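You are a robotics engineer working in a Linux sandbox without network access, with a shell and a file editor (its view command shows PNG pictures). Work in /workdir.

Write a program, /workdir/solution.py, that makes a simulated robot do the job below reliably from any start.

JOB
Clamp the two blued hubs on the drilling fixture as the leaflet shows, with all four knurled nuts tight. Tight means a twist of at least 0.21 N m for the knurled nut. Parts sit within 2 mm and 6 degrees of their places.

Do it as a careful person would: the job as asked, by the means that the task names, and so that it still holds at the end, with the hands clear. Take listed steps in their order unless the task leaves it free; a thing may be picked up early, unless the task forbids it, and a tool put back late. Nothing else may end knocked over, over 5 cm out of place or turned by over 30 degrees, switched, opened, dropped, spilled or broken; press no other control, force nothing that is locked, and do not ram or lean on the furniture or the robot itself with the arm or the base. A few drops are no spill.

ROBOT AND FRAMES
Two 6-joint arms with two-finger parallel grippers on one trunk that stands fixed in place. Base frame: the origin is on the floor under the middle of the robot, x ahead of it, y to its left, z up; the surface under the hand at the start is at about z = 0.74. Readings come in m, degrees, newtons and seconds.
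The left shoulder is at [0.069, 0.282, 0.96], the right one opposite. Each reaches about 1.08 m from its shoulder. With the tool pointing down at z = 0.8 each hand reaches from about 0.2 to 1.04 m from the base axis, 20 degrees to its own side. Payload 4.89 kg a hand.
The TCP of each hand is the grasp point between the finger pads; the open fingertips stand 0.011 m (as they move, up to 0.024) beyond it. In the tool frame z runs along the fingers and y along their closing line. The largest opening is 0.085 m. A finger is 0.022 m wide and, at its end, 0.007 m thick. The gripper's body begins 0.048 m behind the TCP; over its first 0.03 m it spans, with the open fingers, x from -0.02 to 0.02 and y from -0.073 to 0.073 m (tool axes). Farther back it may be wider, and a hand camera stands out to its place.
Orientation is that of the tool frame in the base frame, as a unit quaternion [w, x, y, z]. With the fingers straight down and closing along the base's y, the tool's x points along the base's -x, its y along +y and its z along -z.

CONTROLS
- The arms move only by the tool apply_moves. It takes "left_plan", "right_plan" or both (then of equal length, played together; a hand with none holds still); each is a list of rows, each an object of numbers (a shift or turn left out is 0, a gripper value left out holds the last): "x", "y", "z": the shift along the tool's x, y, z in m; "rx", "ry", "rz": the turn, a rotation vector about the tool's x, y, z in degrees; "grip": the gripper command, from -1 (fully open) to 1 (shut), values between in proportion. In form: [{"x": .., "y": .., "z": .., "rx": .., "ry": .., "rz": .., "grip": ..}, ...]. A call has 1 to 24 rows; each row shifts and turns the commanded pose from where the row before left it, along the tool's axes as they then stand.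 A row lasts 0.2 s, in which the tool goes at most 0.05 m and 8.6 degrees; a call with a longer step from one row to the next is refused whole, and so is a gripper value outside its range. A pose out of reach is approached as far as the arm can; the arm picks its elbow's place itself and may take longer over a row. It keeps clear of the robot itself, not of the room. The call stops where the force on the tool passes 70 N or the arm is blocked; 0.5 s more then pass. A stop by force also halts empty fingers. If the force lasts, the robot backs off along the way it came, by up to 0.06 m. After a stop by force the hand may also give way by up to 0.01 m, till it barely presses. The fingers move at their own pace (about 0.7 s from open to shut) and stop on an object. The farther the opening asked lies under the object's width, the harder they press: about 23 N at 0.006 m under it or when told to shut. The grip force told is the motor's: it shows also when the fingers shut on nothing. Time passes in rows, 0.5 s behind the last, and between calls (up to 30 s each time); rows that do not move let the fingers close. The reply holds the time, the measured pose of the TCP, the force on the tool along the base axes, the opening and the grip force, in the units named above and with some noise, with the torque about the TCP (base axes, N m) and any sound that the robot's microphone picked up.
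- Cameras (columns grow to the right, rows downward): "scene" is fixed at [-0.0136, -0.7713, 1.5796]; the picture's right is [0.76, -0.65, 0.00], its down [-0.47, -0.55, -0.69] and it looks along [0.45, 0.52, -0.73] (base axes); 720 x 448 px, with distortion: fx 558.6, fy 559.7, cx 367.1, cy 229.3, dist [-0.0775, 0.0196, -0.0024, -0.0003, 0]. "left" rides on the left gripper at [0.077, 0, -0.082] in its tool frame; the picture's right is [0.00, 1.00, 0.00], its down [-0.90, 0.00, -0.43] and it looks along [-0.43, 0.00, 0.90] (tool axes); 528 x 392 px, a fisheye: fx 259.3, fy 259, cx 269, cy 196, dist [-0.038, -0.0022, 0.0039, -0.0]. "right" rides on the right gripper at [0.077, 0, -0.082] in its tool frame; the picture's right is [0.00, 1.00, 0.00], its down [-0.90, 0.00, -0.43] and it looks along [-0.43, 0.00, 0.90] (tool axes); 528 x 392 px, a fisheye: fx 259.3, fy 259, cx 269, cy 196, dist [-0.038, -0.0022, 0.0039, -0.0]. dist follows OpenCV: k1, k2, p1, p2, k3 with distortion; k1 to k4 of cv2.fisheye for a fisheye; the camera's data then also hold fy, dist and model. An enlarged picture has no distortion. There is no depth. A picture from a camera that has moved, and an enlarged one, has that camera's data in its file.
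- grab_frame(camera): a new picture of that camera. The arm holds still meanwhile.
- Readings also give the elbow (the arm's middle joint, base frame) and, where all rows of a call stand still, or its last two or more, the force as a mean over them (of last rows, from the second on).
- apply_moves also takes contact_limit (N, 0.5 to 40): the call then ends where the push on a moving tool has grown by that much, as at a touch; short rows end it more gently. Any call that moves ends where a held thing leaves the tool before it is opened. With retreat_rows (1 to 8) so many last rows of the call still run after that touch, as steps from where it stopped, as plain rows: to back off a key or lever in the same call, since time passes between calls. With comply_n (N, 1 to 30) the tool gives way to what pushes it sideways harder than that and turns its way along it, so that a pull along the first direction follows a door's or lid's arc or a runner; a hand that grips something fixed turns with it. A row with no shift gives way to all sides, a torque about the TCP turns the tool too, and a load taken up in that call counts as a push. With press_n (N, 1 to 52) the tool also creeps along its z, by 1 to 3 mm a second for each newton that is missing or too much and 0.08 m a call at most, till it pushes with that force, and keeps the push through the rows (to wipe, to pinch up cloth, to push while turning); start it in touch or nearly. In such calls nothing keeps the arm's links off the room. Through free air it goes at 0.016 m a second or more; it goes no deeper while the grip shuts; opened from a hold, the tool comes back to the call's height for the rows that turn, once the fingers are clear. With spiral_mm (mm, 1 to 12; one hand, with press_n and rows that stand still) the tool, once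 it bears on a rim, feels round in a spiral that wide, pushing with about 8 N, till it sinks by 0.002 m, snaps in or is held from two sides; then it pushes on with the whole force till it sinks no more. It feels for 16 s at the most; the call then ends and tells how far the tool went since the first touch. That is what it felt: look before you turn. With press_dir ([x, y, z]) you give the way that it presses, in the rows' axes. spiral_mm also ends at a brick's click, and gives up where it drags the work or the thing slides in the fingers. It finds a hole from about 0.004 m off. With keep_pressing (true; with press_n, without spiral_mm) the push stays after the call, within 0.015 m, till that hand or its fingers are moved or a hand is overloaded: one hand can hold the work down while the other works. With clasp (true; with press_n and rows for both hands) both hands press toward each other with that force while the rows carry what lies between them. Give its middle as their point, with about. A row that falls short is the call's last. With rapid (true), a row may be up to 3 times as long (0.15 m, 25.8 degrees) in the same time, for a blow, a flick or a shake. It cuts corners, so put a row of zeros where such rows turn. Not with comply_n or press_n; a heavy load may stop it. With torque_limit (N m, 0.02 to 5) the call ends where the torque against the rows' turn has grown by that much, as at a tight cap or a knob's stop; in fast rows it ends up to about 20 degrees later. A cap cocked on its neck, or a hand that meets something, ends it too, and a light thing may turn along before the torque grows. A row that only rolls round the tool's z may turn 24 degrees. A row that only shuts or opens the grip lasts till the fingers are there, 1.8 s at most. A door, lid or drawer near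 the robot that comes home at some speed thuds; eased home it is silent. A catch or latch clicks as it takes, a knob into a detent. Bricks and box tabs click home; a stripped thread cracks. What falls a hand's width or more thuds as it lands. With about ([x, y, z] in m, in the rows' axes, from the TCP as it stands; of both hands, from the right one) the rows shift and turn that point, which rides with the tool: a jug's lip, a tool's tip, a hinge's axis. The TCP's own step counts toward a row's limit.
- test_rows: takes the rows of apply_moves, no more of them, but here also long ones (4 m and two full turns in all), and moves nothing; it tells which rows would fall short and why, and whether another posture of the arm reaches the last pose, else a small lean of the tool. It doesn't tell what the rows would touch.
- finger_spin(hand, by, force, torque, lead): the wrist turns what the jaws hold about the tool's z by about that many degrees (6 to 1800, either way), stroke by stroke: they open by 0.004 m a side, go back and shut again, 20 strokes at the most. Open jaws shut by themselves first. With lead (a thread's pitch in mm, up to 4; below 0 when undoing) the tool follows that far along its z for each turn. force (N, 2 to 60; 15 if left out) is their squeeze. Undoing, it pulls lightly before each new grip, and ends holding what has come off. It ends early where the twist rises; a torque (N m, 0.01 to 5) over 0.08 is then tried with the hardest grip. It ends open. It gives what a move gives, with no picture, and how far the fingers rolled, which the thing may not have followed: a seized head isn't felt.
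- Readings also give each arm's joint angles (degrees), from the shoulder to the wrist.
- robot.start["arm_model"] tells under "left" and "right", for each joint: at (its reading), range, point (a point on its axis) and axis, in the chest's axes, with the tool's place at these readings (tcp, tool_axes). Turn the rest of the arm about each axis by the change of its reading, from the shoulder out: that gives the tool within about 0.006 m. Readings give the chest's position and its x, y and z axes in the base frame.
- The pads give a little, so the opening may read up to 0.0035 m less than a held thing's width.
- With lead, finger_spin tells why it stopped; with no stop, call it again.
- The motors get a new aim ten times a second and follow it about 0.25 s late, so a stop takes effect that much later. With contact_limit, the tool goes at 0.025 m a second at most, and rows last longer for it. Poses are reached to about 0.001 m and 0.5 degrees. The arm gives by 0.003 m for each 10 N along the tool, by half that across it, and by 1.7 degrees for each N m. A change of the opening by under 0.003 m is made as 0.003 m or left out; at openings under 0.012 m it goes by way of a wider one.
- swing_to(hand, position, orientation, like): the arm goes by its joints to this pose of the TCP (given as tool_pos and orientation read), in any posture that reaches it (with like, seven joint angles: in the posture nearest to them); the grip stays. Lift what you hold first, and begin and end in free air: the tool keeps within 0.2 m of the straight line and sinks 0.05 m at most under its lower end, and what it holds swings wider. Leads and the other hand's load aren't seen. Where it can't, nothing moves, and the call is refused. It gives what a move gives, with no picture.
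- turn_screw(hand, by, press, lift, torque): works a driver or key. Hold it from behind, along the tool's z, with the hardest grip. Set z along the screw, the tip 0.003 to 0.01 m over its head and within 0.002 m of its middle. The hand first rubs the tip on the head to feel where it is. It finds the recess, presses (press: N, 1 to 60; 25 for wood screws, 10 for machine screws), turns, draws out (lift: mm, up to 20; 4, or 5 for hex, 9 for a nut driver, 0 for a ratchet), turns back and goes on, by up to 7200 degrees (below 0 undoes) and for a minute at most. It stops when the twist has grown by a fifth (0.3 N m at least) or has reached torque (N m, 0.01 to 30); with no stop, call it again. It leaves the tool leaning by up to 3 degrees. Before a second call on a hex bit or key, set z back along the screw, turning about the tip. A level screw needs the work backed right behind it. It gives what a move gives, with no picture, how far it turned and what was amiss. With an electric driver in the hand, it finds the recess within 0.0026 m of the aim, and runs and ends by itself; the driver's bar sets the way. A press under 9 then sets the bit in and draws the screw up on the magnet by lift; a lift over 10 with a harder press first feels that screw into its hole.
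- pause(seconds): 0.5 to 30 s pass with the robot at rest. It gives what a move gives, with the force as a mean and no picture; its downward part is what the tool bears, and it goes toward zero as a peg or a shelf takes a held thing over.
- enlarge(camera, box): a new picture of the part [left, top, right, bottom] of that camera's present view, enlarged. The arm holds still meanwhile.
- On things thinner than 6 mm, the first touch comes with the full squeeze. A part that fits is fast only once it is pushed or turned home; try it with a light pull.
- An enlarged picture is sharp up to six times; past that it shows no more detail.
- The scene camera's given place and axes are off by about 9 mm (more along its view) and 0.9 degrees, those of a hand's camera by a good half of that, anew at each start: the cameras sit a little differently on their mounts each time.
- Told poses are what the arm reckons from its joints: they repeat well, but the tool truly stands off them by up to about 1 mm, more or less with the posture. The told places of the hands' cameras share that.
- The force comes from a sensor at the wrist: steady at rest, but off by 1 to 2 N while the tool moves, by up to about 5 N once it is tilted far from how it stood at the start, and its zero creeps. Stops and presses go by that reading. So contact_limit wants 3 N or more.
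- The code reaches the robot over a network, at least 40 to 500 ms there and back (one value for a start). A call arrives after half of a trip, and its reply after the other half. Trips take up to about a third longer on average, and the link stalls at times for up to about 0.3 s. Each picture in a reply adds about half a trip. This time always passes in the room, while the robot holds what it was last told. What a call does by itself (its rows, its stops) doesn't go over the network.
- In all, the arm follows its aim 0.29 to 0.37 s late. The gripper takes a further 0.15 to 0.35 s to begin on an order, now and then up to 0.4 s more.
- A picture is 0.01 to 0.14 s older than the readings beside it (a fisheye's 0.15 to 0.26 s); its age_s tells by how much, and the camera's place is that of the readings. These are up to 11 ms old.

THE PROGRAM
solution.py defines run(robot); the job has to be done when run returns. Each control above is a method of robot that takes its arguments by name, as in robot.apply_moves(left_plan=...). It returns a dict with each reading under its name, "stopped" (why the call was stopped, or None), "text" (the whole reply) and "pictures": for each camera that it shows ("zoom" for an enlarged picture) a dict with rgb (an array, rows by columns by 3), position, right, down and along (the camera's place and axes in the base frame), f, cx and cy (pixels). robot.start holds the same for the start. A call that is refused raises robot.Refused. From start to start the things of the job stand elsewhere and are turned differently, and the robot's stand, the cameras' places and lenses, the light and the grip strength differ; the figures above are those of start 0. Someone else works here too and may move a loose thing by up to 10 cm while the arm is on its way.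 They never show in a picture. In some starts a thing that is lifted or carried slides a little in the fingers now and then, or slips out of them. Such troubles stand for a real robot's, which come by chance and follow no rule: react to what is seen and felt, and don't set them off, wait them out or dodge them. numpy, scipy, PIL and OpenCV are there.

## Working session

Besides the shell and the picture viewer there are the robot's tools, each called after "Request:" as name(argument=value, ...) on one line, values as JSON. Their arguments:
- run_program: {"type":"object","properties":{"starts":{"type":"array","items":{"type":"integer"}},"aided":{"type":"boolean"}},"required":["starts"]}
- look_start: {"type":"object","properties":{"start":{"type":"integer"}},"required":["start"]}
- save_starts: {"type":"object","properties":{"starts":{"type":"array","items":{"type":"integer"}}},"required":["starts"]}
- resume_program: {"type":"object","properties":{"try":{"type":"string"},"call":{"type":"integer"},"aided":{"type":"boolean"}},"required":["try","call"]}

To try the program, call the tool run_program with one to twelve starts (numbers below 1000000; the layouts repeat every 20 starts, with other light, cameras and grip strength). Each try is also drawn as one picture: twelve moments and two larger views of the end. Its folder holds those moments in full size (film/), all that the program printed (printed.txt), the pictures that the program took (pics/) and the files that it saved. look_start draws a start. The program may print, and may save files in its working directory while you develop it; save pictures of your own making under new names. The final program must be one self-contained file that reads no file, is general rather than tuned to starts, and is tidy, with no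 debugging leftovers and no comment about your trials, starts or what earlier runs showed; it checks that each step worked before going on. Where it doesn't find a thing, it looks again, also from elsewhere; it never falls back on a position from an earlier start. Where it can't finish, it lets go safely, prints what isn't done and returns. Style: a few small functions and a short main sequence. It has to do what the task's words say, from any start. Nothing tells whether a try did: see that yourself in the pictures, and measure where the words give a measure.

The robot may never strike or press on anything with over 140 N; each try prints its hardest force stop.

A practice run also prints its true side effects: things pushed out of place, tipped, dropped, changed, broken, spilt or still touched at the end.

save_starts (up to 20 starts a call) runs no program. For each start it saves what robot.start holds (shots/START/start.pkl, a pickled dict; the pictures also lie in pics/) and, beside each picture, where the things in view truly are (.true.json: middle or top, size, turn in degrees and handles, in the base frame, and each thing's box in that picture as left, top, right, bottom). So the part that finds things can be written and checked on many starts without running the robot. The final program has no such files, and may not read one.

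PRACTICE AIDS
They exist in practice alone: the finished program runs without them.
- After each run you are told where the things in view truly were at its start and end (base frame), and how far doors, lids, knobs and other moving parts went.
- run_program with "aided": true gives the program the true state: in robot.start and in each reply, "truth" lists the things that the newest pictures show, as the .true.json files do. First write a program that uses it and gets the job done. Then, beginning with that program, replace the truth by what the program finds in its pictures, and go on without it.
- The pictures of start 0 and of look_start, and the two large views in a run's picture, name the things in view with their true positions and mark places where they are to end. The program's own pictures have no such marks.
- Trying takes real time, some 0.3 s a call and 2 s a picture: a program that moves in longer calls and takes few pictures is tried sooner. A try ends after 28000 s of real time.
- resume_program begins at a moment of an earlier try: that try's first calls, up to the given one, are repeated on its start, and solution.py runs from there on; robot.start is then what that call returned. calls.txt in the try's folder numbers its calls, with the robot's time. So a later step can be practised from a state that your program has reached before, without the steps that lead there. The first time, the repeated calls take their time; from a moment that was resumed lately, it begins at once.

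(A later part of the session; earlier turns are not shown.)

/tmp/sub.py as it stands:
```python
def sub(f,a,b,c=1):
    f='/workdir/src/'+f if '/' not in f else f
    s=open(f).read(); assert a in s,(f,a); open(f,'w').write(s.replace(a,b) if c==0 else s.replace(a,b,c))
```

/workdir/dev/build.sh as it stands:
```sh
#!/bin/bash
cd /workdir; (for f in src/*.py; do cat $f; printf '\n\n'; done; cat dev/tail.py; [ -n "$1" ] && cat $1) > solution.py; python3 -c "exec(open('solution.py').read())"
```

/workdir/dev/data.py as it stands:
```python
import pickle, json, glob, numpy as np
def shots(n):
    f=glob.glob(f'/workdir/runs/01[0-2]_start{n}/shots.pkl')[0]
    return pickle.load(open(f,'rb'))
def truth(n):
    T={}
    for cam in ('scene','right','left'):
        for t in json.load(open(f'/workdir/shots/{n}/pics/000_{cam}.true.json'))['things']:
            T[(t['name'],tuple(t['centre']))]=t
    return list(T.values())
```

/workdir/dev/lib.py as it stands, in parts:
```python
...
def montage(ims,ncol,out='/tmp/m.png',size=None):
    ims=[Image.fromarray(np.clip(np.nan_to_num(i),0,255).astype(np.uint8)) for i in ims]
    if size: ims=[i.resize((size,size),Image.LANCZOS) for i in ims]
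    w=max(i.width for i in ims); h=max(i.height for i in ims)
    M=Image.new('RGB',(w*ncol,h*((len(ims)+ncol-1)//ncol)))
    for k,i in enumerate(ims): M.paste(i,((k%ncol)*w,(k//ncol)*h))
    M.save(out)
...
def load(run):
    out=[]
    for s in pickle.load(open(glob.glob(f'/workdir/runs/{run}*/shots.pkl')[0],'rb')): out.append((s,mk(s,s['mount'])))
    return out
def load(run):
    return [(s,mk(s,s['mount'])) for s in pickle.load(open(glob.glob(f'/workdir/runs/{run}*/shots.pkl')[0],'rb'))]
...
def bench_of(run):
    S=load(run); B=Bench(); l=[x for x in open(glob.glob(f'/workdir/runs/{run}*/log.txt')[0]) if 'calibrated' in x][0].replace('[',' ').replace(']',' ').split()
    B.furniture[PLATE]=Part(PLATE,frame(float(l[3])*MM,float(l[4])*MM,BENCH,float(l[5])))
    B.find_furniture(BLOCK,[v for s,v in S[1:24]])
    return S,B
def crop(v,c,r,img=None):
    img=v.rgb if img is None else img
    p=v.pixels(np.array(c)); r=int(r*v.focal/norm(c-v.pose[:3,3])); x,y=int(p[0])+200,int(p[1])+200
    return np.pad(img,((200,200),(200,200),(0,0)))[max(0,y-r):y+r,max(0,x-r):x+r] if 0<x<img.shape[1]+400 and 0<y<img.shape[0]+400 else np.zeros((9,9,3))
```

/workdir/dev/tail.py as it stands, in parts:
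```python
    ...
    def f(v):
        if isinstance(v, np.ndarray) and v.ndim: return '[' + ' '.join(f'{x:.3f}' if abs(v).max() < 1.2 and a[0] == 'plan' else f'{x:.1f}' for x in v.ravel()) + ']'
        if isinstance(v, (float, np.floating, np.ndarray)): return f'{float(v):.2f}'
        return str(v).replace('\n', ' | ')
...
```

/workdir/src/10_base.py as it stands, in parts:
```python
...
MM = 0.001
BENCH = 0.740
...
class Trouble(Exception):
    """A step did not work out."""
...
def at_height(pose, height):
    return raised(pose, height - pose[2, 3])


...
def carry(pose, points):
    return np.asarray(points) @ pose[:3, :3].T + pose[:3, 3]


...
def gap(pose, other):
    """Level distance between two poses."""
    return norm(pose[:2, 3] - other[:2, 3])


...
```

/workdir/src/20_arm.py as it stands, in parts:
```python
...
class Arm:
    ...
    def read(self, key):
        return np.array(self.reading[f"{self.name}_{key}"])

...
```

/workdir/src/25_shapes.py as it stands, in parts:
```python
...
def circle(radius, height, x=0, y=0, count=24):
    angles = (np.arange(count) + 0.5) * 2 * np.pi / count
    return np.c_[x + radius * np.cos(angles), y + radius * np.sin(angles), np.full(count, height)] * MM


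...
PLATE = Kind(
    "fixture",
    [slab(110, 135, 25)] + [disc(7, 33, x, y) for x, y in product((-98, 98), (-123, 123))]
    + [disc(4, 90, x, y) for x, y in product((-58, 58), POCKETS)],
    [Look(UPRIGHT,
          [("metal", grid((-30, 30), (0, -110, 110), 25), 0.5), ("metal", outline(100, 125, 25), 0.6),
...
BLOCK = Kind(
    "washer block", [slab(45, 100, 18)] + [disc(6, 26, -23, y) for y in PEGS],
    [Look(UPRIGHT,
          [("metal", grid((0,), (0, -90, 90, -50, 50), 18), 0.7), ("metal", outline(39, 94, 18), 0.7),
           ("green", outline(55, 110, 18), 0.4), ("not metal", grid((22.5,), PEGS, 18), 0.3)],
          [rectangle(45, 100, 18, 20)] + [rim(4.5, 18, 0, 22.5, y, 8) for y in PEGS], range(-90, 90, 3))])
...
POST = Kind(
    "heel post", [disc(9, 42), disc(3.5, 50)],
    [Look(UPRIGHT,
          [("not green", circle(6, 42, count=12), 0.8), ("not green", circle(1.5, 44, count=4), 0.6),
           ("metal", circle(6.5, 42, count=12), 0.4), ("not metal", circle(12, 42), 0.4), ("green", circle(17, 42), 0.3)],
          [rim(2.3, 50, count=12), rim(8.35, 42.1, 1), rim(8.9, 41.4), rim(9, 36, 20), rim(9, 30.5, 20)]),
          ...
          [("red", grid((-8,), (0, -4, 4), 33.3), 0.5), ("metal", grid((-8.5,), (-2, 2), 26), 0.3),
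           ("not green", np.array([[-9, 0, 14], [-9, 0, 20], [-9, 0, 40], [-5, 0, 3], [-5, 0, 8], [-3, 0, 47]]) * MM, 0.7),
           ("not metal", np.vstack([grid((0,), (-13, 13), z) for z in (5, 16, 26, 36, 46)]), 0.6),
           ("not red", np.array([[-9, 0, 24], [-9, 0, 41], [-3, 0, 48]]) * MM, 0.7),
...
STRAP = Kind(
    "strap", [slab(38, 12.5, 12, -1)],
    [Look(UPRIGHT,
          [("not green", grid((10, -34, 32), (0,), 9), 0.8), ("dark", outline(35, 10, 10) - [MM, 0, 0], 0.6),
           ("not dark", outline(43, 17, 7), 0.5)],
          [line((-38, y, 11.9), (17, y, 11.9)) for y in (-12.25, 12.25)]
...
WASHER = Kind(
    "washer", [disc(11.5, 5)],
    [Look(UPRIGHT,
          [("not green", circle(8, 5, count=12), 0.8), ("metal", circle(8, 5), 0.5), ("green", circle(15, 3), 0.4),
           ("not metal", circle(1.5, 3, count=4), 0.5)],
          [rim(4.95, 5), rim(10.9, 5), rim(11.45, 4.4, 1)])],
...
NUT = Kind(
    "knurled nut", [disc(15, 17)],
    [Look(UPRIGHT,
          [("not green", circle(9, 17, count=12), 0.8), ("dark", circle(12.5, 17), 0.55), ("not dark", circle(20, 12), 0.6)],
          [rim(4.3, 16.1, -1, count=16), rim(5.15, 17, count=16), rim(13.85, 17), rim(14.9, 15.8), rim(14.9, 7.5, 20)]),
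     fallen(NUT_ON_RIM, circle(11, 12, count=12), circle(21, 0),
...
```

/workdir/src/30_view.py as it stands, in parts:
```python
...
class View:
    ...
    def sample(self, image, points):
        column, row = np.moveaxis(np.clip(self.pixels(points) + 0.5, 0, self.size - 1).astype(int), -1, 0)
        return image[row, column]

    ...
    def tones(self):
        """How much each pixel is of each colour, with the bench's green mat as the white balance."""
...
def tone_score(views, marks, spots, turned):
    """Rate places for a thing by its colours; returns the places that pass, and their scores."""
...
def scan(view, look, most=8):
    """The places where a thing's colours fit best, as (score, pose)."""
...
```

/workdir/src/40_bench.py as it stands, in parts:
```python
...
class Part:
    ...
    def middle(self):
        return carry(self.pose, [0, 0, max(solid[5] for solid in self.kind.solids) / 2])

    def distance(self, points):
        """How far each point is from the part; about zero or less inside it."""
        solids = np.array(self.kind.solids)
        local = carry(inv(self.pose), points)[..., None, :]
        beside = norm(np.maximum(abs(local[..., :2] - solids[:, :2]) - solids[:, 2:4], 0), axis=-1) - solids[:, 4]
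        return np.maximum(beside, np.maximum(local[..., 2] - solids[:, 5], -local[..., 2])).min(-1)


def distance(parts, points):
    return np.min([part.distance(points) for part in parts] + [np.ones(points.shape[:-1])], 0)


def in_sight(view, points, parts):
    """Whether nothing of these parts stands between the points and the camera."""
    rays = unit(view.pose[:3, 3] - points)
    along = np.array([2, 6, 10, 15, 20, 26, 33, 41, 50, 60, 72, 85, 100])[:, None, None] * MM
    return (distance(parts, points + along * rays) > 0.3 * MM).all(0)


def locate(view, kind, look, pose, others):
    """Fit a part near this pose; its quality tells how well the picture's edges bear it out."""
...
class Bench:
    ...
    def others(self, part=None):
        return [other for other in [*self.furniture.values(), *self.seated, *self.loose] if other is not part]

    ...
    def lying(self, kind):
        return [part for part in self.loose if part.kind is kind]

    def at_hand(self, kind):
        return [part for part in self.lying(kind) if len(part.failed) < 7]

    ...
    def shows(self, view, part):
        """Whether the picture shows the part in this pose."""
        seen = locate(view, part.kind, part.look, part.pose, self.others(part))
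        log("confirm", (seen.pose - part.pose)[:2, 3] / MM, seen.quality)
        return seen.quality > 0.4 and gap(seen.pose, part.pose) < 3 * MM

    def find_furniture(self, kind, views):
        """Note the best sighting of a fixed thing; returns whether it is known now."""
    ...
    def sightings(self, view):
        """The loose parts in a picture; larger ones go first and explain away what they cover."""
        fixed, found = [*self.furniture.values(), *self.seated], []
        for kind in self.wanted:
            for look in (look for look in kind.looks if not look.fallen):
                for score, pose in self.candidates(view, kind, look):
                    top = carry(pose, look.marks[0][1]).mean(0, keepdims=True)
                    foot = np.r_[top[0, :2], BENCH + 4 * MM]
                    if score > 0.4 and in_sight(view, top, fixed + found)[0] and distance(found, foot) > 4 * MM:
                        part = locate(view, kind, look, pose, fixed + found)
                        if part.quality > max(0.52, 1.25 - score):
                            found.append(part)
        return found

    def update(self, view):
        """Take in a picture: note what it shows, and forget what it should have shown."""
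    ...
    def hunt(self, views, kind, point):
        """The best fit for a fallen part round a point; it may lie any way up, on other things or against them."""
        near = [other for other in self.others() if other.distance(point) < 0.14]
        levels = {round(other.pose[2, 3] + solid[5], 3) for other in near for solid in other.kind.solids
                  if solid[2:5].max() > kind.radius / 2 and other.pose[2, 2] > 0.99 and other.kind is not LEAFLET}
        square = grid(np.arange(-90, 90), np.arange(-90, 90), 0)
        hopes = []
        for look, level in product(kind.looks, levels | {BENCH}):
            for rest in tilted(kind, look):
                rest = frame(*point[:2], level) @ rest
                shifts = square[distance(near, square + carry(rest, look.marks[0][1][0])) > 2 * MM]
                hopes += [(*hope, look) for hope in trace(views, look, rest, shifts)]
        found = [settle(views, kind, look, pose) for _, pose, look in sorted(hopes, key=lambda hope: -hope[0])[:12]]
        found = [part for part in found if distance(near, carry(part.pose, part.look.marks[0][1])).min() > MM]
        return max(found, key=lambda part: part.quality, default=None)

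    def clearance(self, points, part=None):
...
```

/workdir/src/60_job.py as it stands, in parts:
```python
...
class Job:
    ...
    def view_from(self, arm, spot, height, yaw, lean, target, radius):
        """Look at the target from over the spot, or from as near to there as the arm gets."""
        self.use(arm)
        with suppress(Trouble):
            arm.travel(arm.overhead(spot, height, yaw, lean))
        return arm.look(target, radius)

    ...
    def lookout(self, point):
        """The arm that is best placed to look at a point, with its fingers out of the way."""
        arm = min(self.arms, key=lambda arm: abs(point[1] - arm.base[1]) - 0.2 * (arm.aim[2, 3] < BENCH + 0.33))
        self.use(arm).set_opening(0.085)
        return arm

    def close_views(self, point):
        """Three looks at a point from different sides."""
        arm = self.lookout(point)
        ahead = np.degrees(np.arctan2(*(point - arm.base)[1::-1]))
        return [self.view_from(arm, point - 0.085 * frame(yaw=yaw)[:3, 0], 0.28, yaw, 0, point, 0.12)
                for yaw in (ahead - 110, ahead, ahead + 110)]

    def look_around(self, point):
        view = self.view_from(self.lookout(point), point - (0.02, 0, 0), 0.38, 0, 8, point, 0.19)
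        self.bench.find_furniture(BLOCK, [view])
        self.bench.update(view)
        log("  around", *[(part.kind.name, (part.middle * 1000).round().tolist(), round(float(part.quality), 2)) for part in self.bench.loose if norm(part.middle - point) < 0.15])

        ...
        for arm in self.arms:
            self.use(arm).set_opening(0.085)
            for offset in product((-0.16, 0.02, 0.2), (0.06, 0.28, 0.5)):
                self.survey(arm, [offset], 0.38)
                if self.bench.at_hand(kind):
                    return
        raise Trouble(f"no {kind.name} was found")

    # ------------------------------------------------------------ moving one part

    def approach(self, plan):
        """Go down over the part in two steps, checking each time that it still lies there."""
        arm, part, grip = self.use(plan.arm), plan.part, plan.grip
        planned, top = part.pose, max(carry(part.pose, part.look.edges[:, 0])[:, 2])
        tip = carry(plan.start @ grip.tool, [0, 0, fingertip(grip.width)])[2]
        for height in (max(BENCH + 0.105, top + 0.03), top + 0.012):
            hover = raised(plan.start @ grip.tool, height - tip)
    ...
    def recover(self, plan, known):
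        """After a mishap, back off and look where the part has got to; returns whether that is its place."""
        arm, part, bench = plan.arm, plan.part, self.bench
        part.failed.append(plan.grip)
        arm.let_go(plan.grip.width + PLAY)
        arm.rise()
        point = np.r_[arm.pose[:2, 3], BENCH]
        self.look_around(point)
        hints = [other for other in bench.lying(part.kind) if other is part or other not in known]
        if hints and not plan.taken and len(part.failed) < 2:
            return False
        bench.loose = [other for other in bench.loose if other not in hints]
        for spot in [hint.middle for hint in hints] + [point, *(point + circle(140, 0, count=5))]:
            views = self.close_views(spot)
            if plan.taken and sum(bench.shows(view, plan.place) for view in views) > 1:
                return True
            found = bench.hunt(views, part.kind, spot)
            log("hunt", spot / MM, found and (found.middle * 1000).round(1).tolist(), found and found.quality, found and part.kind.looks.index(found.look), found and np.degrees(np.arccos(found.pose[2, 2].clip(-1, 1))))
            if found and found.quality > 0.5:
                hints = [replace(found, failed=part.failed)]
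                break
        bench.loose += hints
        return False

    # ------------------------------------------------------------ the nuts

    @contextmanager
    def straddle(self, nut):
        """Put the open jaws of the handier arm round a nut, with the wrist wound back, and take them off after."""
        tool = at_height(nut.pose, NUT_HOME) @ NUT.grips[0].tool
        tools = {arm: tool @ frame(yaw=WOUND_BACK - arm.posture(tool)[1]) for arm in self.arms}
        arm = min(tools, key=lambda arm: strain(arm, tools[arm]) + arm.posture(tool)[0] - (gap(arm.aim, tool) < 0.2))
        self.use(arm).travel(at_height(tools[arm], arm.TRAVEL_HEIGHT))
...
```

```bash
cd /workdir && cat > /tmp/lp.py <<'EOF'
exec(open('/workdir/dev/lib.py').read())
import sys
look=POST.looks[1]
ims=[]
for run in sys.argv[1:]:
    S=load(run)
    for i,(s,v) in enumerate(S):
        if s['tag']!='view_from' or v.pose[2,3]<BENCH+0.34 or i<9: continue
        for score,pose in scan(v,look):
            if score>0.4:
                p=locate(v,POST,look,pose,[])
                if p.quality>max(0.52,1.25-score):
                    sh=[np.nanmean(v.sample(v.tones[t],carry(p.pose,pts))) for t,pts,_ in look.marks]
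                    sh0=[np.nanmean(v.sample(v.tones[t],carry(pose,pts))) for t,pts,_ in look.marks]
                    print(run,i,len(ims),(p.middle*1000).round(),'%.2f %.2f'%(score,p.quality),np.array(sh0).round(2),np.array(sh).round(2))
                    ims.append(crop(v,p.middle,0.06))
        S[i]=None
montage(ims[:40],10,size=128)
EOF
timeout 550 python3 /tmp/lp.py 029_start1 029_start3 025_start104 2>&1 | cut -c1-150 | tail -50
```

```text
029_start1 36 0 [ 489. -324.  749.] 0.90 0.65 [0.9 1.  1.  1.  1.  1. ] [0.67 1.   1.   0.92 1.   1.  ]
029_start1 42 1 [460. 341. 749.] 0.97 0.90 [1.   1.   1.   0.99 0.98 1.  ] [1. 1. 1. 1. 1. 1.]
029_start1 48 2 [ 489. -323.  749.] 0.87 0.66 [0.96 1.   1.   0.9  1.   1.  ] [0.68 1.   1.   0.9  1.   0.67]
029_start1 64 3 [ 489. -323.  749.] 1.00 0.88 [1. 1. 1. 1. 1. 1.] [1.   1.   1.   1.   0.93 0.67]
029_start1 69 4 [ 490. -323.  749.] 0.64 1.30 [1.   1.   0.83 0.86 1.   1.  ] [1. 1. 1. 1. 1. 1.]
029_start1 79 5 [ 488. -324.  749.] 1.00 0.72 [1. 1. 1. 1. 1. 1.] [0.92 1.   1.   1.   1.   1.  ]
029_start1 88 6 [ 550. -439.  749.] 1.00 1.08 [1. 1. 1. 1. 1. 1.] [1. 1. 1. 1. 1. 1.]
029_start3 36 7 [ 470. -362.  749.] 1.00 0.85 [1. 1. 1. 1. 1. 1.] [1. 1. 1. 1. 1. 1.]
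029_start3 46 8 [398.  59. 749.] 1.00 1.06 [1. 1. 1. 1. 1. 1.] [1. 1. 1. 1. 1. 1.]
029_start3 53 9 [ 600. -318.  749.] 1.00 0.97 [1. 1. 1. 1. 1. 1.] [1. 1. 1. 1. 1. 1.]
029_start3 59 10 [ 601. -318.  749.] 0.98 1.03 [1.   1.   1.   1.   0.98 1.  ] [1. 1. 1. 1. 1. 1.]
029_start3 65 11 [ 600. -318.  749.] 1.00 1.00 [1. 1. 1. 1. 1. 1.] [1. 1. 1. 1. 1. 1.]
029_start3 71 12 [ 601. -318.  749.] 1.00 1.00 [1. 1. 1. 1. 1. 1.] [1. 1. 1. 1. 1. 1.]
029_start3 77 13 [385.  58. 749.] 1.00 1.01 [1. 1. 1. 1. 1. 1.] [1. 1. 1. 1. 1. 1.]
029_start3 91 14 [ 601. -318.  749.] 0.87 0.83 [1.   1.   1.   0.87 1.   1.  ] [1.   1.   0.95 1.   1.   1.  ]
029_start3 92 15 [ 600. -318.  749.] 0.94 0.84 [1.   1.   0.94 1.   1.   1.  ] [1. 1. 1. 1. 1. 1.]
029_start3 94 16 [ 600. -318.  749.] 0.99 0.93 [1.   1.   1.   1.   0.99 1.  ] [1. 1. 1. 1. 1. 1.]
029_start3 95 17 [ 600. -318.  749.] 1.00 1.03 [1. 1. 1. 1. 1. 1.] [1. 1. 1. 1. 1. 1.]
029_start3 100 18 [ 600. -319.  749.] 0.75 0.75 [1.   1.   0.97 0.87 1.   1.  ] [1.   1.   1.   0.93 1.   1.  ]
029_start3 104 19 [795. 403. 749.] 0.47 0.90 [0.82 1.   0.83 0.7  0.97 1.  ] [1.   1.   0.67 0.75 1.   0.33]
029_start3 129 20 [ 600. -318.  749.] 0.99 0.80 [1.   0.99 0.99 1.   1.   1.  ] [1. 1. 1. 1. 1. 1.]
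029_start3 130 21 [ 601. -318.  749.] 0.98 0.89 [1.   1.   1.   1.   0.98 1.  ] [1. 1. 1. 1. 1. 1.]
029_start3 132 22 [ 601. -318.  749.] 1.00 1.02 [1. 1. 1. 1. 1. 1.] [1. 1. 1. 1. 1. 1.]
029_start3 133 23 [ 600. -318.  749.] 1.00 0.98 [1. 1. 1. 1. 1. 1.] [1. 1. 1. 1. 1. 1.]
029_start3 138 24 [ 603. -321.  749.] 0.59 0.80 [1.   1.   0.98 0.68 1.   1.  ] [0.88 0.95 0.84 1.   1.   1.  ]
029_start3 141 25 [ 577. -206.  749.] 0.53 0.81 [0.89 1.   0.92 0.72 1.   0.9 ] [1.   1.   0.67 0.77 1.   0.33]
029_start3 149 26 [ 600. -317.  749.] 1.00 1.06 [1. 1. 1. 1. 1. 1.] [1. 1. 1. 1. 1. 1.]
029_start3 162 27 [ 600. -317.  749.] 0.98 1.05 [1.   1.   1.   0.98 1.   1.  ] [1. 1. 1. 1. 1. 1.]
029_start3 168 28 [ 600. -318.  749.] 0.99 1.08 [1.   1.   1.   0.99 1.   1.  ] [1. 1. 1. 1. 1. 1.]
029_start3 174 29 [ 600. -318.  749.] 1.00 1.05 [1. 1. 1. 1. 1. 1.] [1. 1. 1. 1. 1. 1.]
029_start3 180 30 [ 600. -318.  749.] 1.00 1.04 [1. 1. 1. 1. 1. 1.] [1. 1. 1. 1. 1. 1.]
029_start3 186 31 [ 600. -318.  749.] 1.00 1.09 [1. 1. 1. 1. 1. 1.] [1. 1. 1. 1. 1. 1.]
029_start3 273 32 [ 600. -318.  749.] 0.88 0.85 [1.   1.   1.   0.99 1.   1.  ] [1.   1.   0.99 1.   1.   1.  ]
025_start104 20 33 [336.  12. 749.] 1.00 0.81 [1. 1. 1. 1. 1. 1.] [1. 1. 1. 1. 1. 1.]
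```

```bash
cd /workdir && cat > /tmp/e2.py <<'EOF'
exec(open('/tmp/sub.py').read())
sub('25_shapes.py','[-3, 0, 47]]) * MM, 0.7),','[-3, 0, 47]]) * MM, 0.85),')
sub('25_shapes.py','for z in (5, 16, 26, 36, 46)]), 0.6),','for z in (5, 16, 26, 36, 46)]), 0.75),')
sub('40_bench.py','''                        if part.quality > max(0.52, 1.25 - score):
                            found.append(part)
        return found
''','''                        coloured = len(look.yaws) == 1 or tone_score([view], look.marks, np.zeros((1, 3)), part.pose)[1].any()
                        if coloured and part.quality > max(0.52, 1.25 - score):
                            found.append(part)
        return found

    def suspects(self, view, kind):
        """Places in the picture that have the colours of a fallen part, though nothing is known to be there."""
        rated = [(score, Part(kind, pose).middle) for look in kind.looks if look.fallen for score, pose in scan(view, look)]
        spots = []
        for score, spot in sorted(rated, key=lambda pair: -pair[0]):
            if score > 0.7 and distance(self.others(), spot) > 5 * MM and in_sight(view, spot[None], self.others())[0] \\
                    and all(norm(spot - other) > 0.06 for other in spots):
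                spots.append(spot)
        return spots[:2]
''')
sub('40_bench.py','''        found = [part for part in found if distance(near, carry(part.pose, part.look.marks[0][1])).min() > MM]
''','''        log("hunt", point / MM, *[((part.middle * 1000).round(1).tolist(), round(float(part.quality), 2), kind.looks.index(part.look), round(float(np.degrees(np.arccos(part.pose[2, 2].clip(-1, 1)))))) for part in sorted(found, key=lambda part: -part.quality)[:1]])
        found = [part for part in found
                 if part.quality > 0.5 and distance(near, carry(part.pose, part.look.marks[0][1])).min() > MM]
''')
s=open('src/60_job.py').read()
a=s.index('    def look_around('); b=s.index('    # ------------------------------------------------------------ moving one part')
s=s[:a]+'''    def look_around(self, point, kind):
        """Take in the bench round a point; returns the places there where a fallen part of this kind may lie."""
        view = self.view_from(self.lookout(point), point - (0.02, 0, 0), 0.38, 0, 8, point, 0.19)
        self.bench.find_furniture(BLOCK, [view])
        self.bench.update(view)
        log("  around", *[(part.kind.name, (part.middle * 1000).round().tolist(), round(float(part.quality), 2)) for part in self.bench.loose if norm(part.middle - point) < 0.15])
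        return self.bench.suspects(view, kind)

    def track_down(self, kind, hints, spots, failed=()):
        """Look closely at the hinted parts and then at these spots, until it is plain where and how a part lies."""
        self.bench.loose = [part for part in self.bench.loose if part not in hints]
        for spot in [hint.middle for hint in hints] + spots:
            found = self.bench.hunt(self.close_views(spot), kind, spot)
            if found:
                hints = [replace(found, failed=list(failed))]
                break
        self.bench.loose += hints

    def search(self, kind):
        """Go over the whole bench, more closely than at first, until a part of this kind turns up."""
        for y, x in product((0, -0.24, -0.48, 0.24, 0.48), (-0.16, 0.02, 0.2)):
            suspects = self.look_around(carry(self.plate, [x, y, 0]), kind)
            self.track_down(kind, self.bench.at_hand(kind)[:1], suspects)
            if self.bench.at_hand(kind):
                return
        raise Trouble(f"no {kind.name} was found")

'''+s[b:]
a=s.index('        point = np.r_[arm.pose[:2, 3], BENCH]'); b=s.index('    # ------------------------------------------------------------ the nuts')
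s=s[:a]+'''        point = at_height(arm.pose, BENCH)[:3, 3]
        if plan.taken and gap(arm.pose, plan.goal) < 0.1:
            if sum(bench.shows(view, plan.place) for view in self.close_views(plan.place.middle)) > 1:
                return True
        suspects = self.look_around(point, part.kind)
        hints = [other for other in bench.lying(part.kind) if other is part or other not in known]
        if plan.taken or not hints or len(part.failed) > 1:
            spots = [*suspects, point, at_height(plan.start, BENCH)[:3, 3], *(point + circle(140, 0, count=5))]
            self.track_down(part.kind, hints, spots, part.failed)
        return False

'''+s[b:]
open('src/60_job.py','w').write(s)
EOF
python3 /tmp/e2.py && cat > /tmp/su.py <<'EOF'
exec(open('/workdir/dev/lib.py').read())
import sys
def log(*a): 
    if a[0]=='hunt': print('   ',*a)
for run,kind,idx in (('029_start2',WASHER,[(131,(.586,.154))]),('029_start3',WASHER,[(217,(.511,.172))]),('029_start1',WASHER,[(160,(.449,.175))])):
    S,B=bench_of(run)
    for i,p in idx:
        print(run,i,[S[k][0]['tag'] for k in range(i-1,i+4)],[round(S[k][1].pose[2,3]-BENCH,2) for k in range(i-1,i+4)])
        B.update(S[i-1][1])
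        B.loose=[q for q in B.loose if not(q.kind is kind and norm(q.middle[:2]-p)<0.03 and q.middle[2]<0.765)]
        t=time.time(); f=B.hunt([S[k][1] for k in range(i,i+3)],kind,np.r_[p,BENCH]); print(time.time()-t, f and f.middle)
    ims=[]
    for i,(s,v) in enumerate(S):
        if s['tag']!='view_from' or v.pose[2,3]<BENCH+0.34 or i<9: continue
        if i<24: B.update(v)
    del S
EOF
timeout 550 python3 /tmp/su.py
```

```text
029_start2 131 ['view_from', 'view_from', 'view_from', 'view_from', 'approach'] [np.float64(0.38), np.float64(0.28), np.float64(0.28), np.float64(0.28), np.float64(0.22)]
    hunt [586. 154. 740.] ([539.3, 65.3, 769.2], 0.8, 0, 4)
1.3013577461242676 [0.586 0.155 0.761]
029_start3 217 ['view_from', 'view_from', 'view_from', 'view_from', 'view_from'] [np.float64(0.38), np.float64(0.28), np.float64(0.28), np.float64(0.28), np.float64(0.28)]
    hunt [511. 172. 740.] ([510.5, 172.4, 760.5], 0.96, 0, 0)
2.8150668144226074 [0.51  0.172 0.761]
029_start1 160 ['view_from', 'view_from', 'view_from', 'view_from', 'approach'] [np.float64(0.28), np.float64(0.28), np.float64(0.28), np.float64(0.28), np.float64(0.22)]
    hunt [449. 175. 740.] ([449.0, 175.4, 742.5], 0.97, 0, 0)
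0.8828058242797852 [0.449 0.175 0.742]
```

```bash
cd /workdir && cat > /tmp/e3.py <<'EOF'
exec(open('/tmp/sub.py').read())
s=open('src/40_bench.py').read()
a=s.index('        log("hunt"'); b=s.index('        found = [part for part in found\n')
line=s[a:b]; s=s[:a]+s[b:]
s=s.replace('        return max(found, key=lambda part: part.quality, default=None)\n',line+'        return max(found, key=lambda part: part.quality, default=None)\n')
open('src/40_bench.py','w').write(s)
sub('60_job.py','[*suspects, point, at_height','[point, *suspects, at_height')
EOF
python3 /tmp/e3.py; cat > /tmp/su.py <<'EOF'
exec(open('/workdir/dev/lib.py').read())
import sys
ims=[]
for run in sys.argv[1:]:
    S,B=bench_of(run)
    for i,(s,v) in enumerate(S):
        if i<9 or s['tag'] not in('view_from','approach'): continue
        if s['tag']=='view_from' and v.pose[2,3]>BENCH+0.34:
            B.update(v)
            if i>23:
              for kind in (NUT,STRAP):
                for p in B.suspects(v,kind):
                    if len(ims)<60 and B.furniture[PLATE].distance(p)>0.02: print(run,i,len(ims),kind.name,(p*1000).round()); ims.append(crop(v,p,0.06))
        S[i]=None
montage(ims,10,size=110)
EOF
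timeout 570 python3 /tmp/su.py 029_start1 029_start2 | awk '{printf "%s; ",$0}' | sed -e 's/029_start//g' -e 's/knurled //g' | cut -c1-2500
```

```text
1 26 0 strap [ 775. -291.  752.]; 1 69 1 strap [861. -46. 752.]; 1 69 2 strap [ 679. -237.  752.]; 1 130 3 strap [ 815. -259.  752.]; 1 207 4 nut [ 732. -840.  755.]; 1 207 5 nut [ 430. -831.  755.]; 1 208 6 nut [ 932. -335.  755.]; 1 208 7 strap [837. -81. 752.]; 1 208 8 strap [ 775. -282.  752.]; 1 209 9 strap [ 780. -281.  752.]; 1 210 10 nut [ 911. -836.  755.]; 1 210 11 nut [ 844. -835.  755.]; 2 26 12 strap [749.   3. 752.]; 2 46 13 nut [ 749. -221.  748.]; 2 46 14 strap [773.  -4. 752.]; 2 59 15 strap [766.  -6. 752.]; 2 130 16 nut [805.  76. 755.]; 2 130 17 strap [822.  77. 752.]; 2 130 18 strap [767. -15. 752.]; 2 140 19 nut [757. -54. 748.]; 2 140 20 strap [763. -38. 752.]; 2 140 21 strap [ 770. -186.  752.]; 2 165 22 nut [763.  -6. 748.]; 2 165 23 strap [767.  77. 752.]; 2 165 24 strap [749. -23. 752.]; 2 214 25 strap [372. 194. 752.]; 
```

View /tmp/m.png

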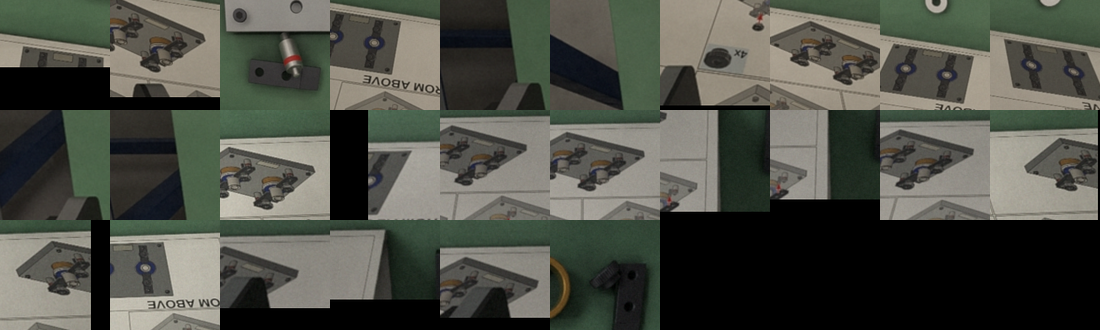

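```bash
cd /workdir && cat > /tmp/e4.py <<'EOF'
exec(open('/tmp/sub.py').read())
s=open('src/40_bench.py').read()
a=s.index('            if score > 0.7 and distance(self.others(), spot)'); b=s.index('        return spots[:2]')
s=s[:a]+'''            on_bench = (norm(self.spots[self.on_mat] - spot, axis=1) < 0.08).any()
            free = distance(self.others(), spot) > 5 * MM and in_sight(view, spot[None], self.others())[0]
            if score > 0.7 and on_bench and free and all(norm(spot - other) > 0.06 for other in spots):
                spots.append(spot)
'''+s[b:]
open('src/40_bench.py','w').write(s)
EOF
python3 /tmp/e4.py && dev/build.sh && python3 -m pyflakes solution.py 2>&1 | head; rm -rf /tmp/src_031; cp -r src /tmp/src_031; df -h /workdir | tail -1; du -sh runs
```

```text
python3.13: No module named pyflakes
/dev/vda        252G  5.9G   76G   8% /
4.4G	runs
```

Request:
run_program(starts=[112,113,114,115,116,117,118,119])

```text
start 112: the program ran to its end; ended at 1147 s after 572 calls; force stops 0; side effects: none; picture: runs/031_start112/film.png
truly, at the start (base frame, m): nest ring middle [0.316, -0.019, 0.756], turned 108.0 degrees; blued hub middle [0.451, -0.11, 0.776], turned 94.0 degrees; nest ring middle [0.464, 0.532, 0.756], turned 82.0 degrees; blued hub middle [0.74, -0.252, 0.776], turned 109.0 degrees; heel post middle [0.415, 0.28, 0.765], turned 49.0 degrees; strap clamp middle [0.566, -0.156, 0.746], turned -64.0 degrees; thick washer middle [0.55, 0.392, 0.768], turned -92.0 degrees; heel post middle [0.423, 0.236, 0.765], turned 142.0 degrees; strap clamp middle [0.454, -0.205, 0.746], turned 164.0 degrees; thick washer middle [0.548, 0.342, 0.768], turned -92.0 degrees; heel post middle [0.386, 0.502,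 0.765], turned 69.0 degrees; strap clamp middle [0.63, -0.341, 0.746], turned -159.0 degrees; thick washer middle [0.546, 0.292, 0.768], turned -92.0 degrees; heel post middle [0.364, 0.358, 0.765], turned 18.0 degrees; strap clamp middle [0.348, -0.21, 0.746], turned -112.0 degrees; thick washer middle [0.544, 0.242, 0.768], turned -92.0 degrees
truly, at the end (base frame, m): nest ring middle [0.495, 0.115, 0.769], turned 137.0 degrees; blued hub middle [0.495, -0.015, 0.795], turned 94.0 degrees; nest ring middle [0.495, -0.015, 0.769], turned 22.0 degrees; blued hub middle [0.495, 0.116, 0.795], turned 151.0 degrees; heel post middle [0.582, 0.115, 0.779], turned 19.0 degrees; strap clamp middle [0.555, 0.115, 0.802], turned -90.0 degrees; thick washer middle [0.437, -0.015, 0.81], turned -146.0 degrees; heel post middle [0.408, 0.115, 0.779], turned 111.0 degrees; strap clamp middle [0.435, -0.015, 0.802], turned 89.0 degrees; thick washer middle [0.437, 0.115, 0.81], turned -142.0 degrees; heel post middle [0.408, -0.015, 0.779], turned 38.0 degrees; strap clamp middle [0.555, -0.015, 0.802], turned -90.0 degrees; thick washer middle [0.553, 0.115, 0.81], turned -129.0 degrees; heel post middle [0.582, -0.015, 0.779], turned 17.0 degrees; strap clamp middle [0.435, 0.115, 0.802], turned 90.0 degrees; thick washer middle [0.553, -0.015, 0.81], turned -100.0 degrees
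Both hubs are clamped and all four nuts are tight.

start 113: the program ran to its end; ended at 1123 s after 554 calls; force stops 0; side effects: none; picture: runs/031_start113/film.png
truly, at the start (base frame, m): nest ring middle [0.525, 0.021, 0.756], turned 90.0 degrees; blued hub middle [0.477, -0.142, 0.776], turned -98.0 degrees; nest ring middle [0.506, 0.274, 0.756], turned -10.0 degrees; blued hub middle [0.537, -0.557, 0.776], turned -139.0 degrees; heel post middle [0.779, 0.259, 0.765], turned 81.0 degrees; strap clamp middle [0.683, -0.328, 0.746], turned 149.0 degrees; thick washer middle [0.668, 0.25, 0.768], turned -87.0 degrees; heel post middle [0.837, 0.209, 0.765], turned -13.0 degrees; strap clamp middle [0.585, -0.343, 0.746], turned -140.0 degrees; thick washer middle [0.67, 0.2, 0.768], turned -87.0 degrees; heel post middle [0.844, 0.307, 0.765], turned 48.0 degrees; strap clamp middle [0.781, -0.404, 0.746], turned -114.0 degrees; thick washer middle [0.673, 0.15, 0.768], turned -87.0 degrees; heel post middle [0.689, 0.036, 0.765], turned 84.0 degrees; strap clamp middle [0.701, -0.552, 0.746], turned 89.0 degrees; thick washer middle [0.675, 0.1, 0.768], turned -87.0 degrees
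truly, at the end (base frame, m): nest ring middle [0.645, -0.215, 0.769], turned 15.0 degrees; blued hub middle [0.646, -0.085, 0.795], turned -98.0 degrees; nest ring middle [0.645, -0.085, 0.769], turned -40.0 degrees; blued hub middle [0.645, -0.215, 0.795], turned -108.0 degrees; heel post middle [0.558, -0.085, 0.779], turned 51.0 degrees; strap clamp middle [0.585, -0.215, 0.802], turned 89.0 degrees; thick washer middle [0.703, -0.085, 0.81], turned -143.0 degrees; heel post middle [0.558, -0.215, 0.779], turned -44.0 degrees; strap clamp middle [0.705, -0.085, 0.802], turned -90.0 degrees; thick washer middle [0.588, -0.215, 0.81], turned -122.0 degrees; heel post middle [0.732, -0.215, 0.779], turned 18.0 degrees; strap clamp middle [0.705, -0.215, 0.802], turned -90.0 degrees; thick washer middle [0.703, -0.215, 0.81], turned -135.0 degrees; heel post middle [0.732, -0.085, 0.779], turned 69.0 degrees; strap clamp middle [0.585, -0.085, 0.802], turned 90.0 degrees; thick washer middle [0.587, -0.085, 0.81], turned -99.0 degrees
Both hubs are clamped and all four nuts are tight.

start 114: the program ran to its end; ended at 1202 s after 579 calls; force stops 0; side effects: none; picture: runs/031_start114/film.png
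truly, at the start (base frame, m): nest ring middle [0.465, 0.301, 0.756], turned 106.0 degrees; blued hub middle [0.736, -0.437, 0.776], turned 79.0 degrees; nest ring middle [0.434, 0.147, 0.756], turned -132.0 degrees; blued hub middle [0.649, -0.558, 0.776], turned -94.0 degrees; heel post middle [0.594, 0.007, 0.765], turned -160.0 degrees; strap clamp middle [0.639, -0.474, 0.746], turned 99.0 degrees; thick washer middle [0.647, 0.201, 0.768], turned -84.0 degrees; heel post middle [0.702, 0.287, 0.765], turned -47.0 degrees; strap clamp middle [0.485, -0.336, 0.746], turned 7.0 degrees; thick washer middle [0.652, 0.151, 0.768], turned -84.0 degrees; heel post middle [0.563, 0.082, 0.765], turned -9.0 degrees; strap clamp middle [0.45, -0.447, 0.746], turned -24.0 degrees; thick washer middle [0.657, 0.101, 0.768], turned -84.0 degrees; heel post middle [0.404, -0.096, 0.765], turned -144.0 degrees; strap clamp middle [0.607, -0.328, 0.746], turned 128.0 degrees; thick washer middle [0.663, 0.052, 0.768], turned -84.0 degrees
truly, at the end (base frame, m): nest ring middle [0.545, -0.215, 0.769], turned 55.0 degrees; blued hub middle [0.545, -0.216, 0.795], turned 109.0 degrees; nest ring middle [0.545, -0.085, 0.769], turned -147.0 degrees; blued hub middle [0.545, -0.086, 0.795], turned -49.0 degrees; heel post middle [0.632, -0.215, 0.779], turned 105.0 degrees; strap clamp middle [0.605, -0.085, 0.802], turned -90.0 degrees; thick washer middle [0.603, -0.085, 0.81], turned -120.0 degrees; heel post middle [0.632, -0.085, 0.779], turned -77.0 degrees; strap clamp middle [0.605, -0.215, 0.802], turned -90.0 degrees; thick washer middle [0.487, -0.215, 0.81], turned -112.0 degrees; heel post middle [0.458, -0.215, 0.779], turned -20.0 degrees; strap clamp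 middle [0.486, -0.085, 0.802], turned 90.0 degrees; thick washer middle [0.603, -0.216, 0.81], turned -136.0 degrees; heel post middle [0.458, -0.085, 0.779], turned -129.0 degrees; strap clamp middle [0.486, -0.215, 0.802], turned 90.0 degrees; thick washer middle [0.487, -0.085, 0.81], turned -113.0 degrees
Both hubs are clamped and all four nuts are tight.

start 115: the program ran to its end; ended at 1179 s after 532 calls; force stops 0; side effects: none; picture: runs/031_start115/film.png
truly, at the start (base frame, m): nest ring middle [0.433, -0.086, 0.756], turned 83.0 degrees; blued hub middle [0.437, -0.208, 0.776], turned 35.0 degrees; nest ring middle [0.443, 0.033, 0.756], turned 101.0 degrees; blued hub middle [0.541, -0.418, 0.776], turned 78.0 degrees; heel post middle [0.759, 0.271, 0.765], turned 11.0 degrees; strap clamp middle [0.559, -0.574, 0.746], turned 24.0 degrees; thick washer middle [0.647, 0.244, 0.768], turned -85.0 degrees; heel post middle [0.544, 0.388, 0.765], turned 136.0 degrees; strap clamp middle [0.725, -0.227, 0.746], turned -23.0 degrees; thick washer middle [0.651, 0.195, 0.768], turned -85.0 degrees; heel post middle [0.475, 0.284, 0.765], turned -143.0 degrees; strap clamp middle [0.685, -0.344, 0.746], turned -173.0 degrees; thick washer middle [0.656, 0.145, 0.768], turned -85.0 degrees; heel post middle [0.772, 0.074, 0.765], turned -86.0 degrees; strap clamp middle [0.641, -0.533, 0.746], turned 91.0 degrees; thick washer middle [0.66, 0.095, 0.768], turned -85.0 degrees
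truly, at the end (base frame, m): nest ring middle [0.596, -0.165, 0.769], turned 70.0 degrees; blued hub middle [0.595, -0.035, 0.795], turned 50.0 degrees; nest ring middle [0.595, -0.035, 0.769], turned 99.0 degrees; blued hub middle [0.596, -0.165, 0.795], turned 108.0 degrees; heel post middle [0.682, -0.035, 0.779], turned -18.0 degrees; strap clamp middle [0.655, -0.035, 0.802], turned -90.0 degrees; thick washer middle [0.654, -0.035, 0.81], turned -98.0 degrees; heel post middle [0.508, -0.035, 0.779], turned 91.0 degrees; strap clamp middle [0.655, -0.165, 0.802], turned -90.0 degrees; thick washer middle [0.537, -0.165, 0.81], turned -118.0 degrees; heel post middle [0.682, -0.165, 0.779], turned -173.0 degrees; strap clamp middle [0.535, -0.165, 0.802], turned 89.0 degrees; thick washer middle [0.537, -0.034, 0.81], turned -100.0 degrees; heel post middle [0.508, -0.165, 0.779], turned -101.0 degrees; strap clamp middle [0.535, -0.035, 0.802], turned 90.0 degrees; thick washer middle [0.653, -0.165, 0.81], turned -75.0 degrees
Both hubs are clamped and all four nuts are tight.

start 116: the program ran to its end; ended at 217 s after 114 calls; force stops 0; side effects: none; picture: runs/031_start116/film.png
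truly, at the start (base frame, m): nest ring middle [0.449, 0.511, 0.756], turned 27.0 degrees; blued hub middle [0.361, -0.19, 0.776], turned -104.0 degrees; nest ring middle [0.6, 0.422, 0.756], turned 174.0 degrees; blued hub middle [0.519, -0.456, 0.776], turned 82.0 degrees; heel post middle [0.547, 0.149, 0.765], turned -82.0 degrees; strap clamp middle [0.343, -0.089, 0.746], turned -16.0 degrees; thick washer middle [0.466, 0.372, 0.768], turned -111.0 degrees; heel post middle [0.531, 0.446, 0.765], turned 4.0 degrees; strap clamp middle [0.517, -0.262, 0.746], turned -69.0 degrees; thick washer middle [0.448, 0.325, 0.768], turned -111.0 degrees; heel post middle [0.309, 0.244, 0.765], turned 105.0 degrees; strap clamp middle [0.675, -0.403, 0.746], turned 42.0 degrees; thick washer middle [0.43, 0.279, 0.768], turned -111.0 degrees; heel post middle [0.613, 0.299, 0.765], turned -24.0 degrees; strap clamp middle [0.483, -0.338, 0.746], turned 70.0 degrees; thick washer middle [0.412, 0.232, 0.768], turned -111.0 degrees
truly, at the end (base frame, m): nest ring middle [0.493, -0.064, 0.775], turned -34.0 degrees; blued hub middle [0.361, -0.19, 0.776], turned -104.0 degrees; nest ring middle [0.495, 0.065, 0.769], turned 129.0 degrees; blued hub middle [0.519, -0.456, 0.776], turned 82.0 degrees; heel post middle [0.547, 0.149, 0.765], turned -82.0 degrees; strap clamp middle [0.343, -0.089, 0.746], turned -16.0 degrees; thick washer middle [0.466, 0.372, 0.768], turned -111.0 degrees; heel post middle [0.531, 0.446, 0.765], turned 4.0 degrees; strap clamp middle [0.517, -0.262, 0.746], turned -69.0 degrees; thick washer middle [0.448, 0.325, 0.768], turned -111.0 degrees; heel post middle [0.309, 0.244, 0.765], turned 105.0 degrees; strap clamp middle [0.675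, -0.403, 0.746], turned 42.0 degrees; thick washer middle [0.43, 0.279, 0.768], turned -111.0 degrees; heel post middle [0.613, 0.299, 0.765], turned -24.0 degrees; strap clamp middle [0.483, -0.338, 0.746], turned 70.0 degrees; thick washer middle [0.412, 0.232, 0.768], turned -111.0 degrees
Stopped: there is no way to take a nest ring.
Not done: 1 nest ring(s) to put in place, 2 hub(s) to put in place, 4 heel post(s) to put in place, 4 strap(s) to put in place, 4 washer(s) to put in place, 4 knurled nut(s) to put in place, 4 nut(s) to tighten.

start 117: the program ran to its end; ended at 1279 s after 594 calls; force stops 0; side effects: none; picture: runs/031_start117/film.png
truly, at the start (base frame, m): nest ring middle [0.378, 0.215, 0.756], turned 153.0 degrees; blued hub middle [0.644, -0.453, 0.776], turned -80.0 degrees; nest ring middle [0.43, 0.385, 0.756], turned -69.0 degrees; blued hub middle [0.355, -0.554, 0.776], turned 81.0 degrees; heel post middle [0.559, 0.28, 0.765], turned -51.0 degrees; strap clamp middle [0.342, -0.231, 0.746], turned -7.0 degrees; thick washer middle [0.561, 0.216, 0.768], turned -84.0 degrees; heel post middle [0.387, 0.283, 0.765], turned 74.0 degrees; strap clamp middle [0.609, -0.29, 0.746], turned -104.0 degrees; thick washer middle [0.567, 0.166, 0.768], turned -84.0 degrees; heel post middle [0.328, -0.036, 0.765], turned 135.0 degrees; strap clamp middle [0.511, -0.287, 0.746], turned -170.0 degrees; thick washer middle [0.572, 0.117, 0.768], turned -84.0 degrees; heel post middle [0.632, -0.216, 0.765], turned -139.0 degrees; strap clamp middle [0.509, -0.461, 0.746], turned -41.0 degrees; thick washer middle [0.578, 0.067, 0.768], turned -84.0 degrees
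truly, at the end (base frame, m): nest ring middle [0.495, -0.165, 0.769], turned 15.0 degrees; blued hub middle [0.496, -0.165, 0.795], turned -50.0 degrees; nest ring middle [0.494, -0.035, 0.769], turned -114.0 degrees; blued hub middle [0.494, -0.035, 0.795], turned 141.0 degrees; heel post middle [0.582, -0.035, 0.779], turned -81.0 degrees; strap clamp middle [0.435, -0.035, 0.802], turned 90.0 degrees; thick washer middle [0.437, -0.034, 0.81], turned -105.0 degrees; heel post middle [0.408, -0.165, 0.779], turned 29.0 degrees; strap clamp middle [0.555, -0.165, 0.802], turned -90.0 degrees; thick washer middle [0.437, -0.165, 0.81], turned -171.0 degrees; heel post middle [0.408, -0.035, 0.779], turned 121.0 degrees; strap clamp middle [0.435, -0.165, 0.802], turned 90.0 degrees; thick washer middle [0.553, -0.035, 0.81], turned -91.0 degrees; heel post middle [0.582, -0.165, 0.779], turned -124.0 degrees; strap clamp middle [0.555, -0.035, 0.802], turned -90.0 degrees; thick washer middle [0.553, -0.165, 0.81], turned -73.0 degrees
Both hubs are clamped and all four nuts are tight.

start 118: the program ran to its end; ended at 1464 s after 742 calls; force stops 0; side effects: none; picture: runs/031_start118/film.png
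truly, at the start (base frame, m): nest ring middle [0.359, 0.12, 0.756], turned -9.0 degrees; blued hub middle [0.404, -0.26, 0.776], turned 85.0 degrees; nest ring middle [0.633, 0.256, 0.756], turned -149.0 degrees; blued hub middle [0.579, -0.459, 0.776], turned -117.0 degrees; heel post middle [0.593, 0.13, 0.765], turned 112.0 degrees; strap clamp middle [0.418, -0.381, 0.746], turned 176.0 degrees; thick washer middle [0.477, 0.284, 0.768], turned -91.0 degrees; heel post middle [0.533, 0.07, 0.765], turned -59.0 degrees; strap clamp middle [0.288, -0.157, 0.746], turned -36.0 degrees; thick washer middle [0.476, 0.234, 0.768], turned -91.0 degrees; heel post middle [0.375, 0.295, 0.765], turned -177.0 degrees; strap clamp middle [0.405, -0.497, 0.746], turned -132.0 degrees; thick washer middle [0.475, 0.184, 0.768], turned -91.0 degrees; heel post middle [0.287, 0.175, 0.765], turned -50.0 degrees; strap clamp middle [0.518, -0.613, 0.746], turned 129.0 degrees; thick washer middle [0.474, 0.134, 0.768], turned -91.0 degrees
truly, at the end (base frame, m): nest ring middle [0.445, -0.166, 0.769], turned -23.0 degrees; blued hub middle [0.445, -0.035, 0.795], turned 115.0 degrees; nest ring middle [0.445, -0.035, 0.769], turned -178.0 degrees; blued hub middle [0.445, -0.166, 0.795], turned -89.0 degrees; heel post middle [0.358, -0.035, 0.779], turned 82.0 degrees; strap clamp middle [0.385, -0.035, 0.802], turned 90.0 degrees; thick washer middle [0.387, -0.165, 0.81], turned 142.0 degrees; heel post middle [0.532, -0.035, 0.779], turned -29.0 degrees; strap clamp middle [0.385, -0.165, 0.802], turned 88.0 degrees; thick washer middle [0.503, -0.035, 0.81], turned -98.0 degrees; heel post middle [0.358, -0.165, 0.779], turned -178.0 degrees; strap clamp middle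 [0.505, -0.035, 0.802], turned -90.0 degrees; thick washer middle [0.503, -0.165, 0.81], turned 180.0 degrees; heel post middle [0.532, -0.165, 0.779], turned -95.0 degrees; strap clamp middle [0.505, -0.165, 0.802], turned -90.0 degrees; thick washer middle [0.387, -0.035, 0.81], turned -135.0 degrees
Both hubs are clamped and all four nuts are tight.

start 119: the program ran to its end; ended at 1161 s after 566 calls; force stops 0; side effects: none; picture: runs/031_start119/film.png
truly, at the start (base frame, m): nest ring middle [0.323, 0.05, 0.756], turned -47.0 degrees; blued hub middle [0.367, -0.283, 0.776], turned -44.0 degrees; nest ring middle [0.355, 0.386, 0.756], turned 143.0 degrees; blued hub middle [0.641, -0.415, 0.776], turned -66.0 degrees; heel post middle [0.665, 0.331, 0.765], turned -97.0 degrees; strap clamp middle [0.396, -0.179, 0.746], turned 23.0 degrees; thick washer middle [0.564, 0.394, 0.768], turned -88.0 degrees; heel post middle [0.624, 0.103, 0.765], turned -28.0 degrees; strap clamp middle [0.571, -0.219, 0.746], turned -145.0 degrees; thick washer middle [0.565, 0.344, 0.768], turned -88.0 degrees; heel post middle [0.48, 0.304, 0.765], turned -73.0 degrees; strap clamp middle [0.486, -0.168, 0.746], turned -48.0 degrees; thick washer middle [0.567, 0.294, 0.768], turned -88.0 degrees; heel post middle [0.426, 0.388, 0.765], turned 163.0 degrees; strap clamp middle [0.49, -0.304, 0.746], turned -57.0 degrees; thick washer middle [0.569, 0.244, 0.768], turned -88.0 degrees
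truly, at the end (base frame, m): nest ring middle [0.495, -0.015, 0.769], turned -47.0 degrees; blued hub middle [0.495, 0.115, 0.795], turned -14.0 degrees; nest ring middle [0.495, 0.115, 0.769], turned 130.0 degrees; blued hub middle [0.495, -0.015, 0.795], turned -29.0 degrees; heel post middle [0.408, 0.115, 0.779], turned -127.0 degrees; strap clamp middle [0.435, 0.115, 0.802], turned 90.0 degrees; thick washer middle [0.554, -0.015, 0.81], turned -93.0 degrees; heel post middle [0.582, 0.115, 0.779], turned -48.0 degrees; strap clamp middle [0.435, -0.015, 0.802], turned 90.0 degrees; thick washer middle [0.553, 0.115, 0.81], turned -76.0 degrees; heel post middle [0.408, -0.015, 0.779], turned -104.0 degrees; strap clamp middle [0.555, 0.115, 0.802], turned -90.0 degrees; thick washer middle [0.437, 0.115, 0.81], turned -105.0 degrees; heel post middle [0.582, -0.015, 0.779], turned 118.0 degrees; strap clamp middle [0.555, -0.015, 0.802], turned -90.0 degrees; thick washer middle [0.437, -0.014, 0.81], turned -61.0 degrees
Both hubs are clamped and all four nuts are tight.
```

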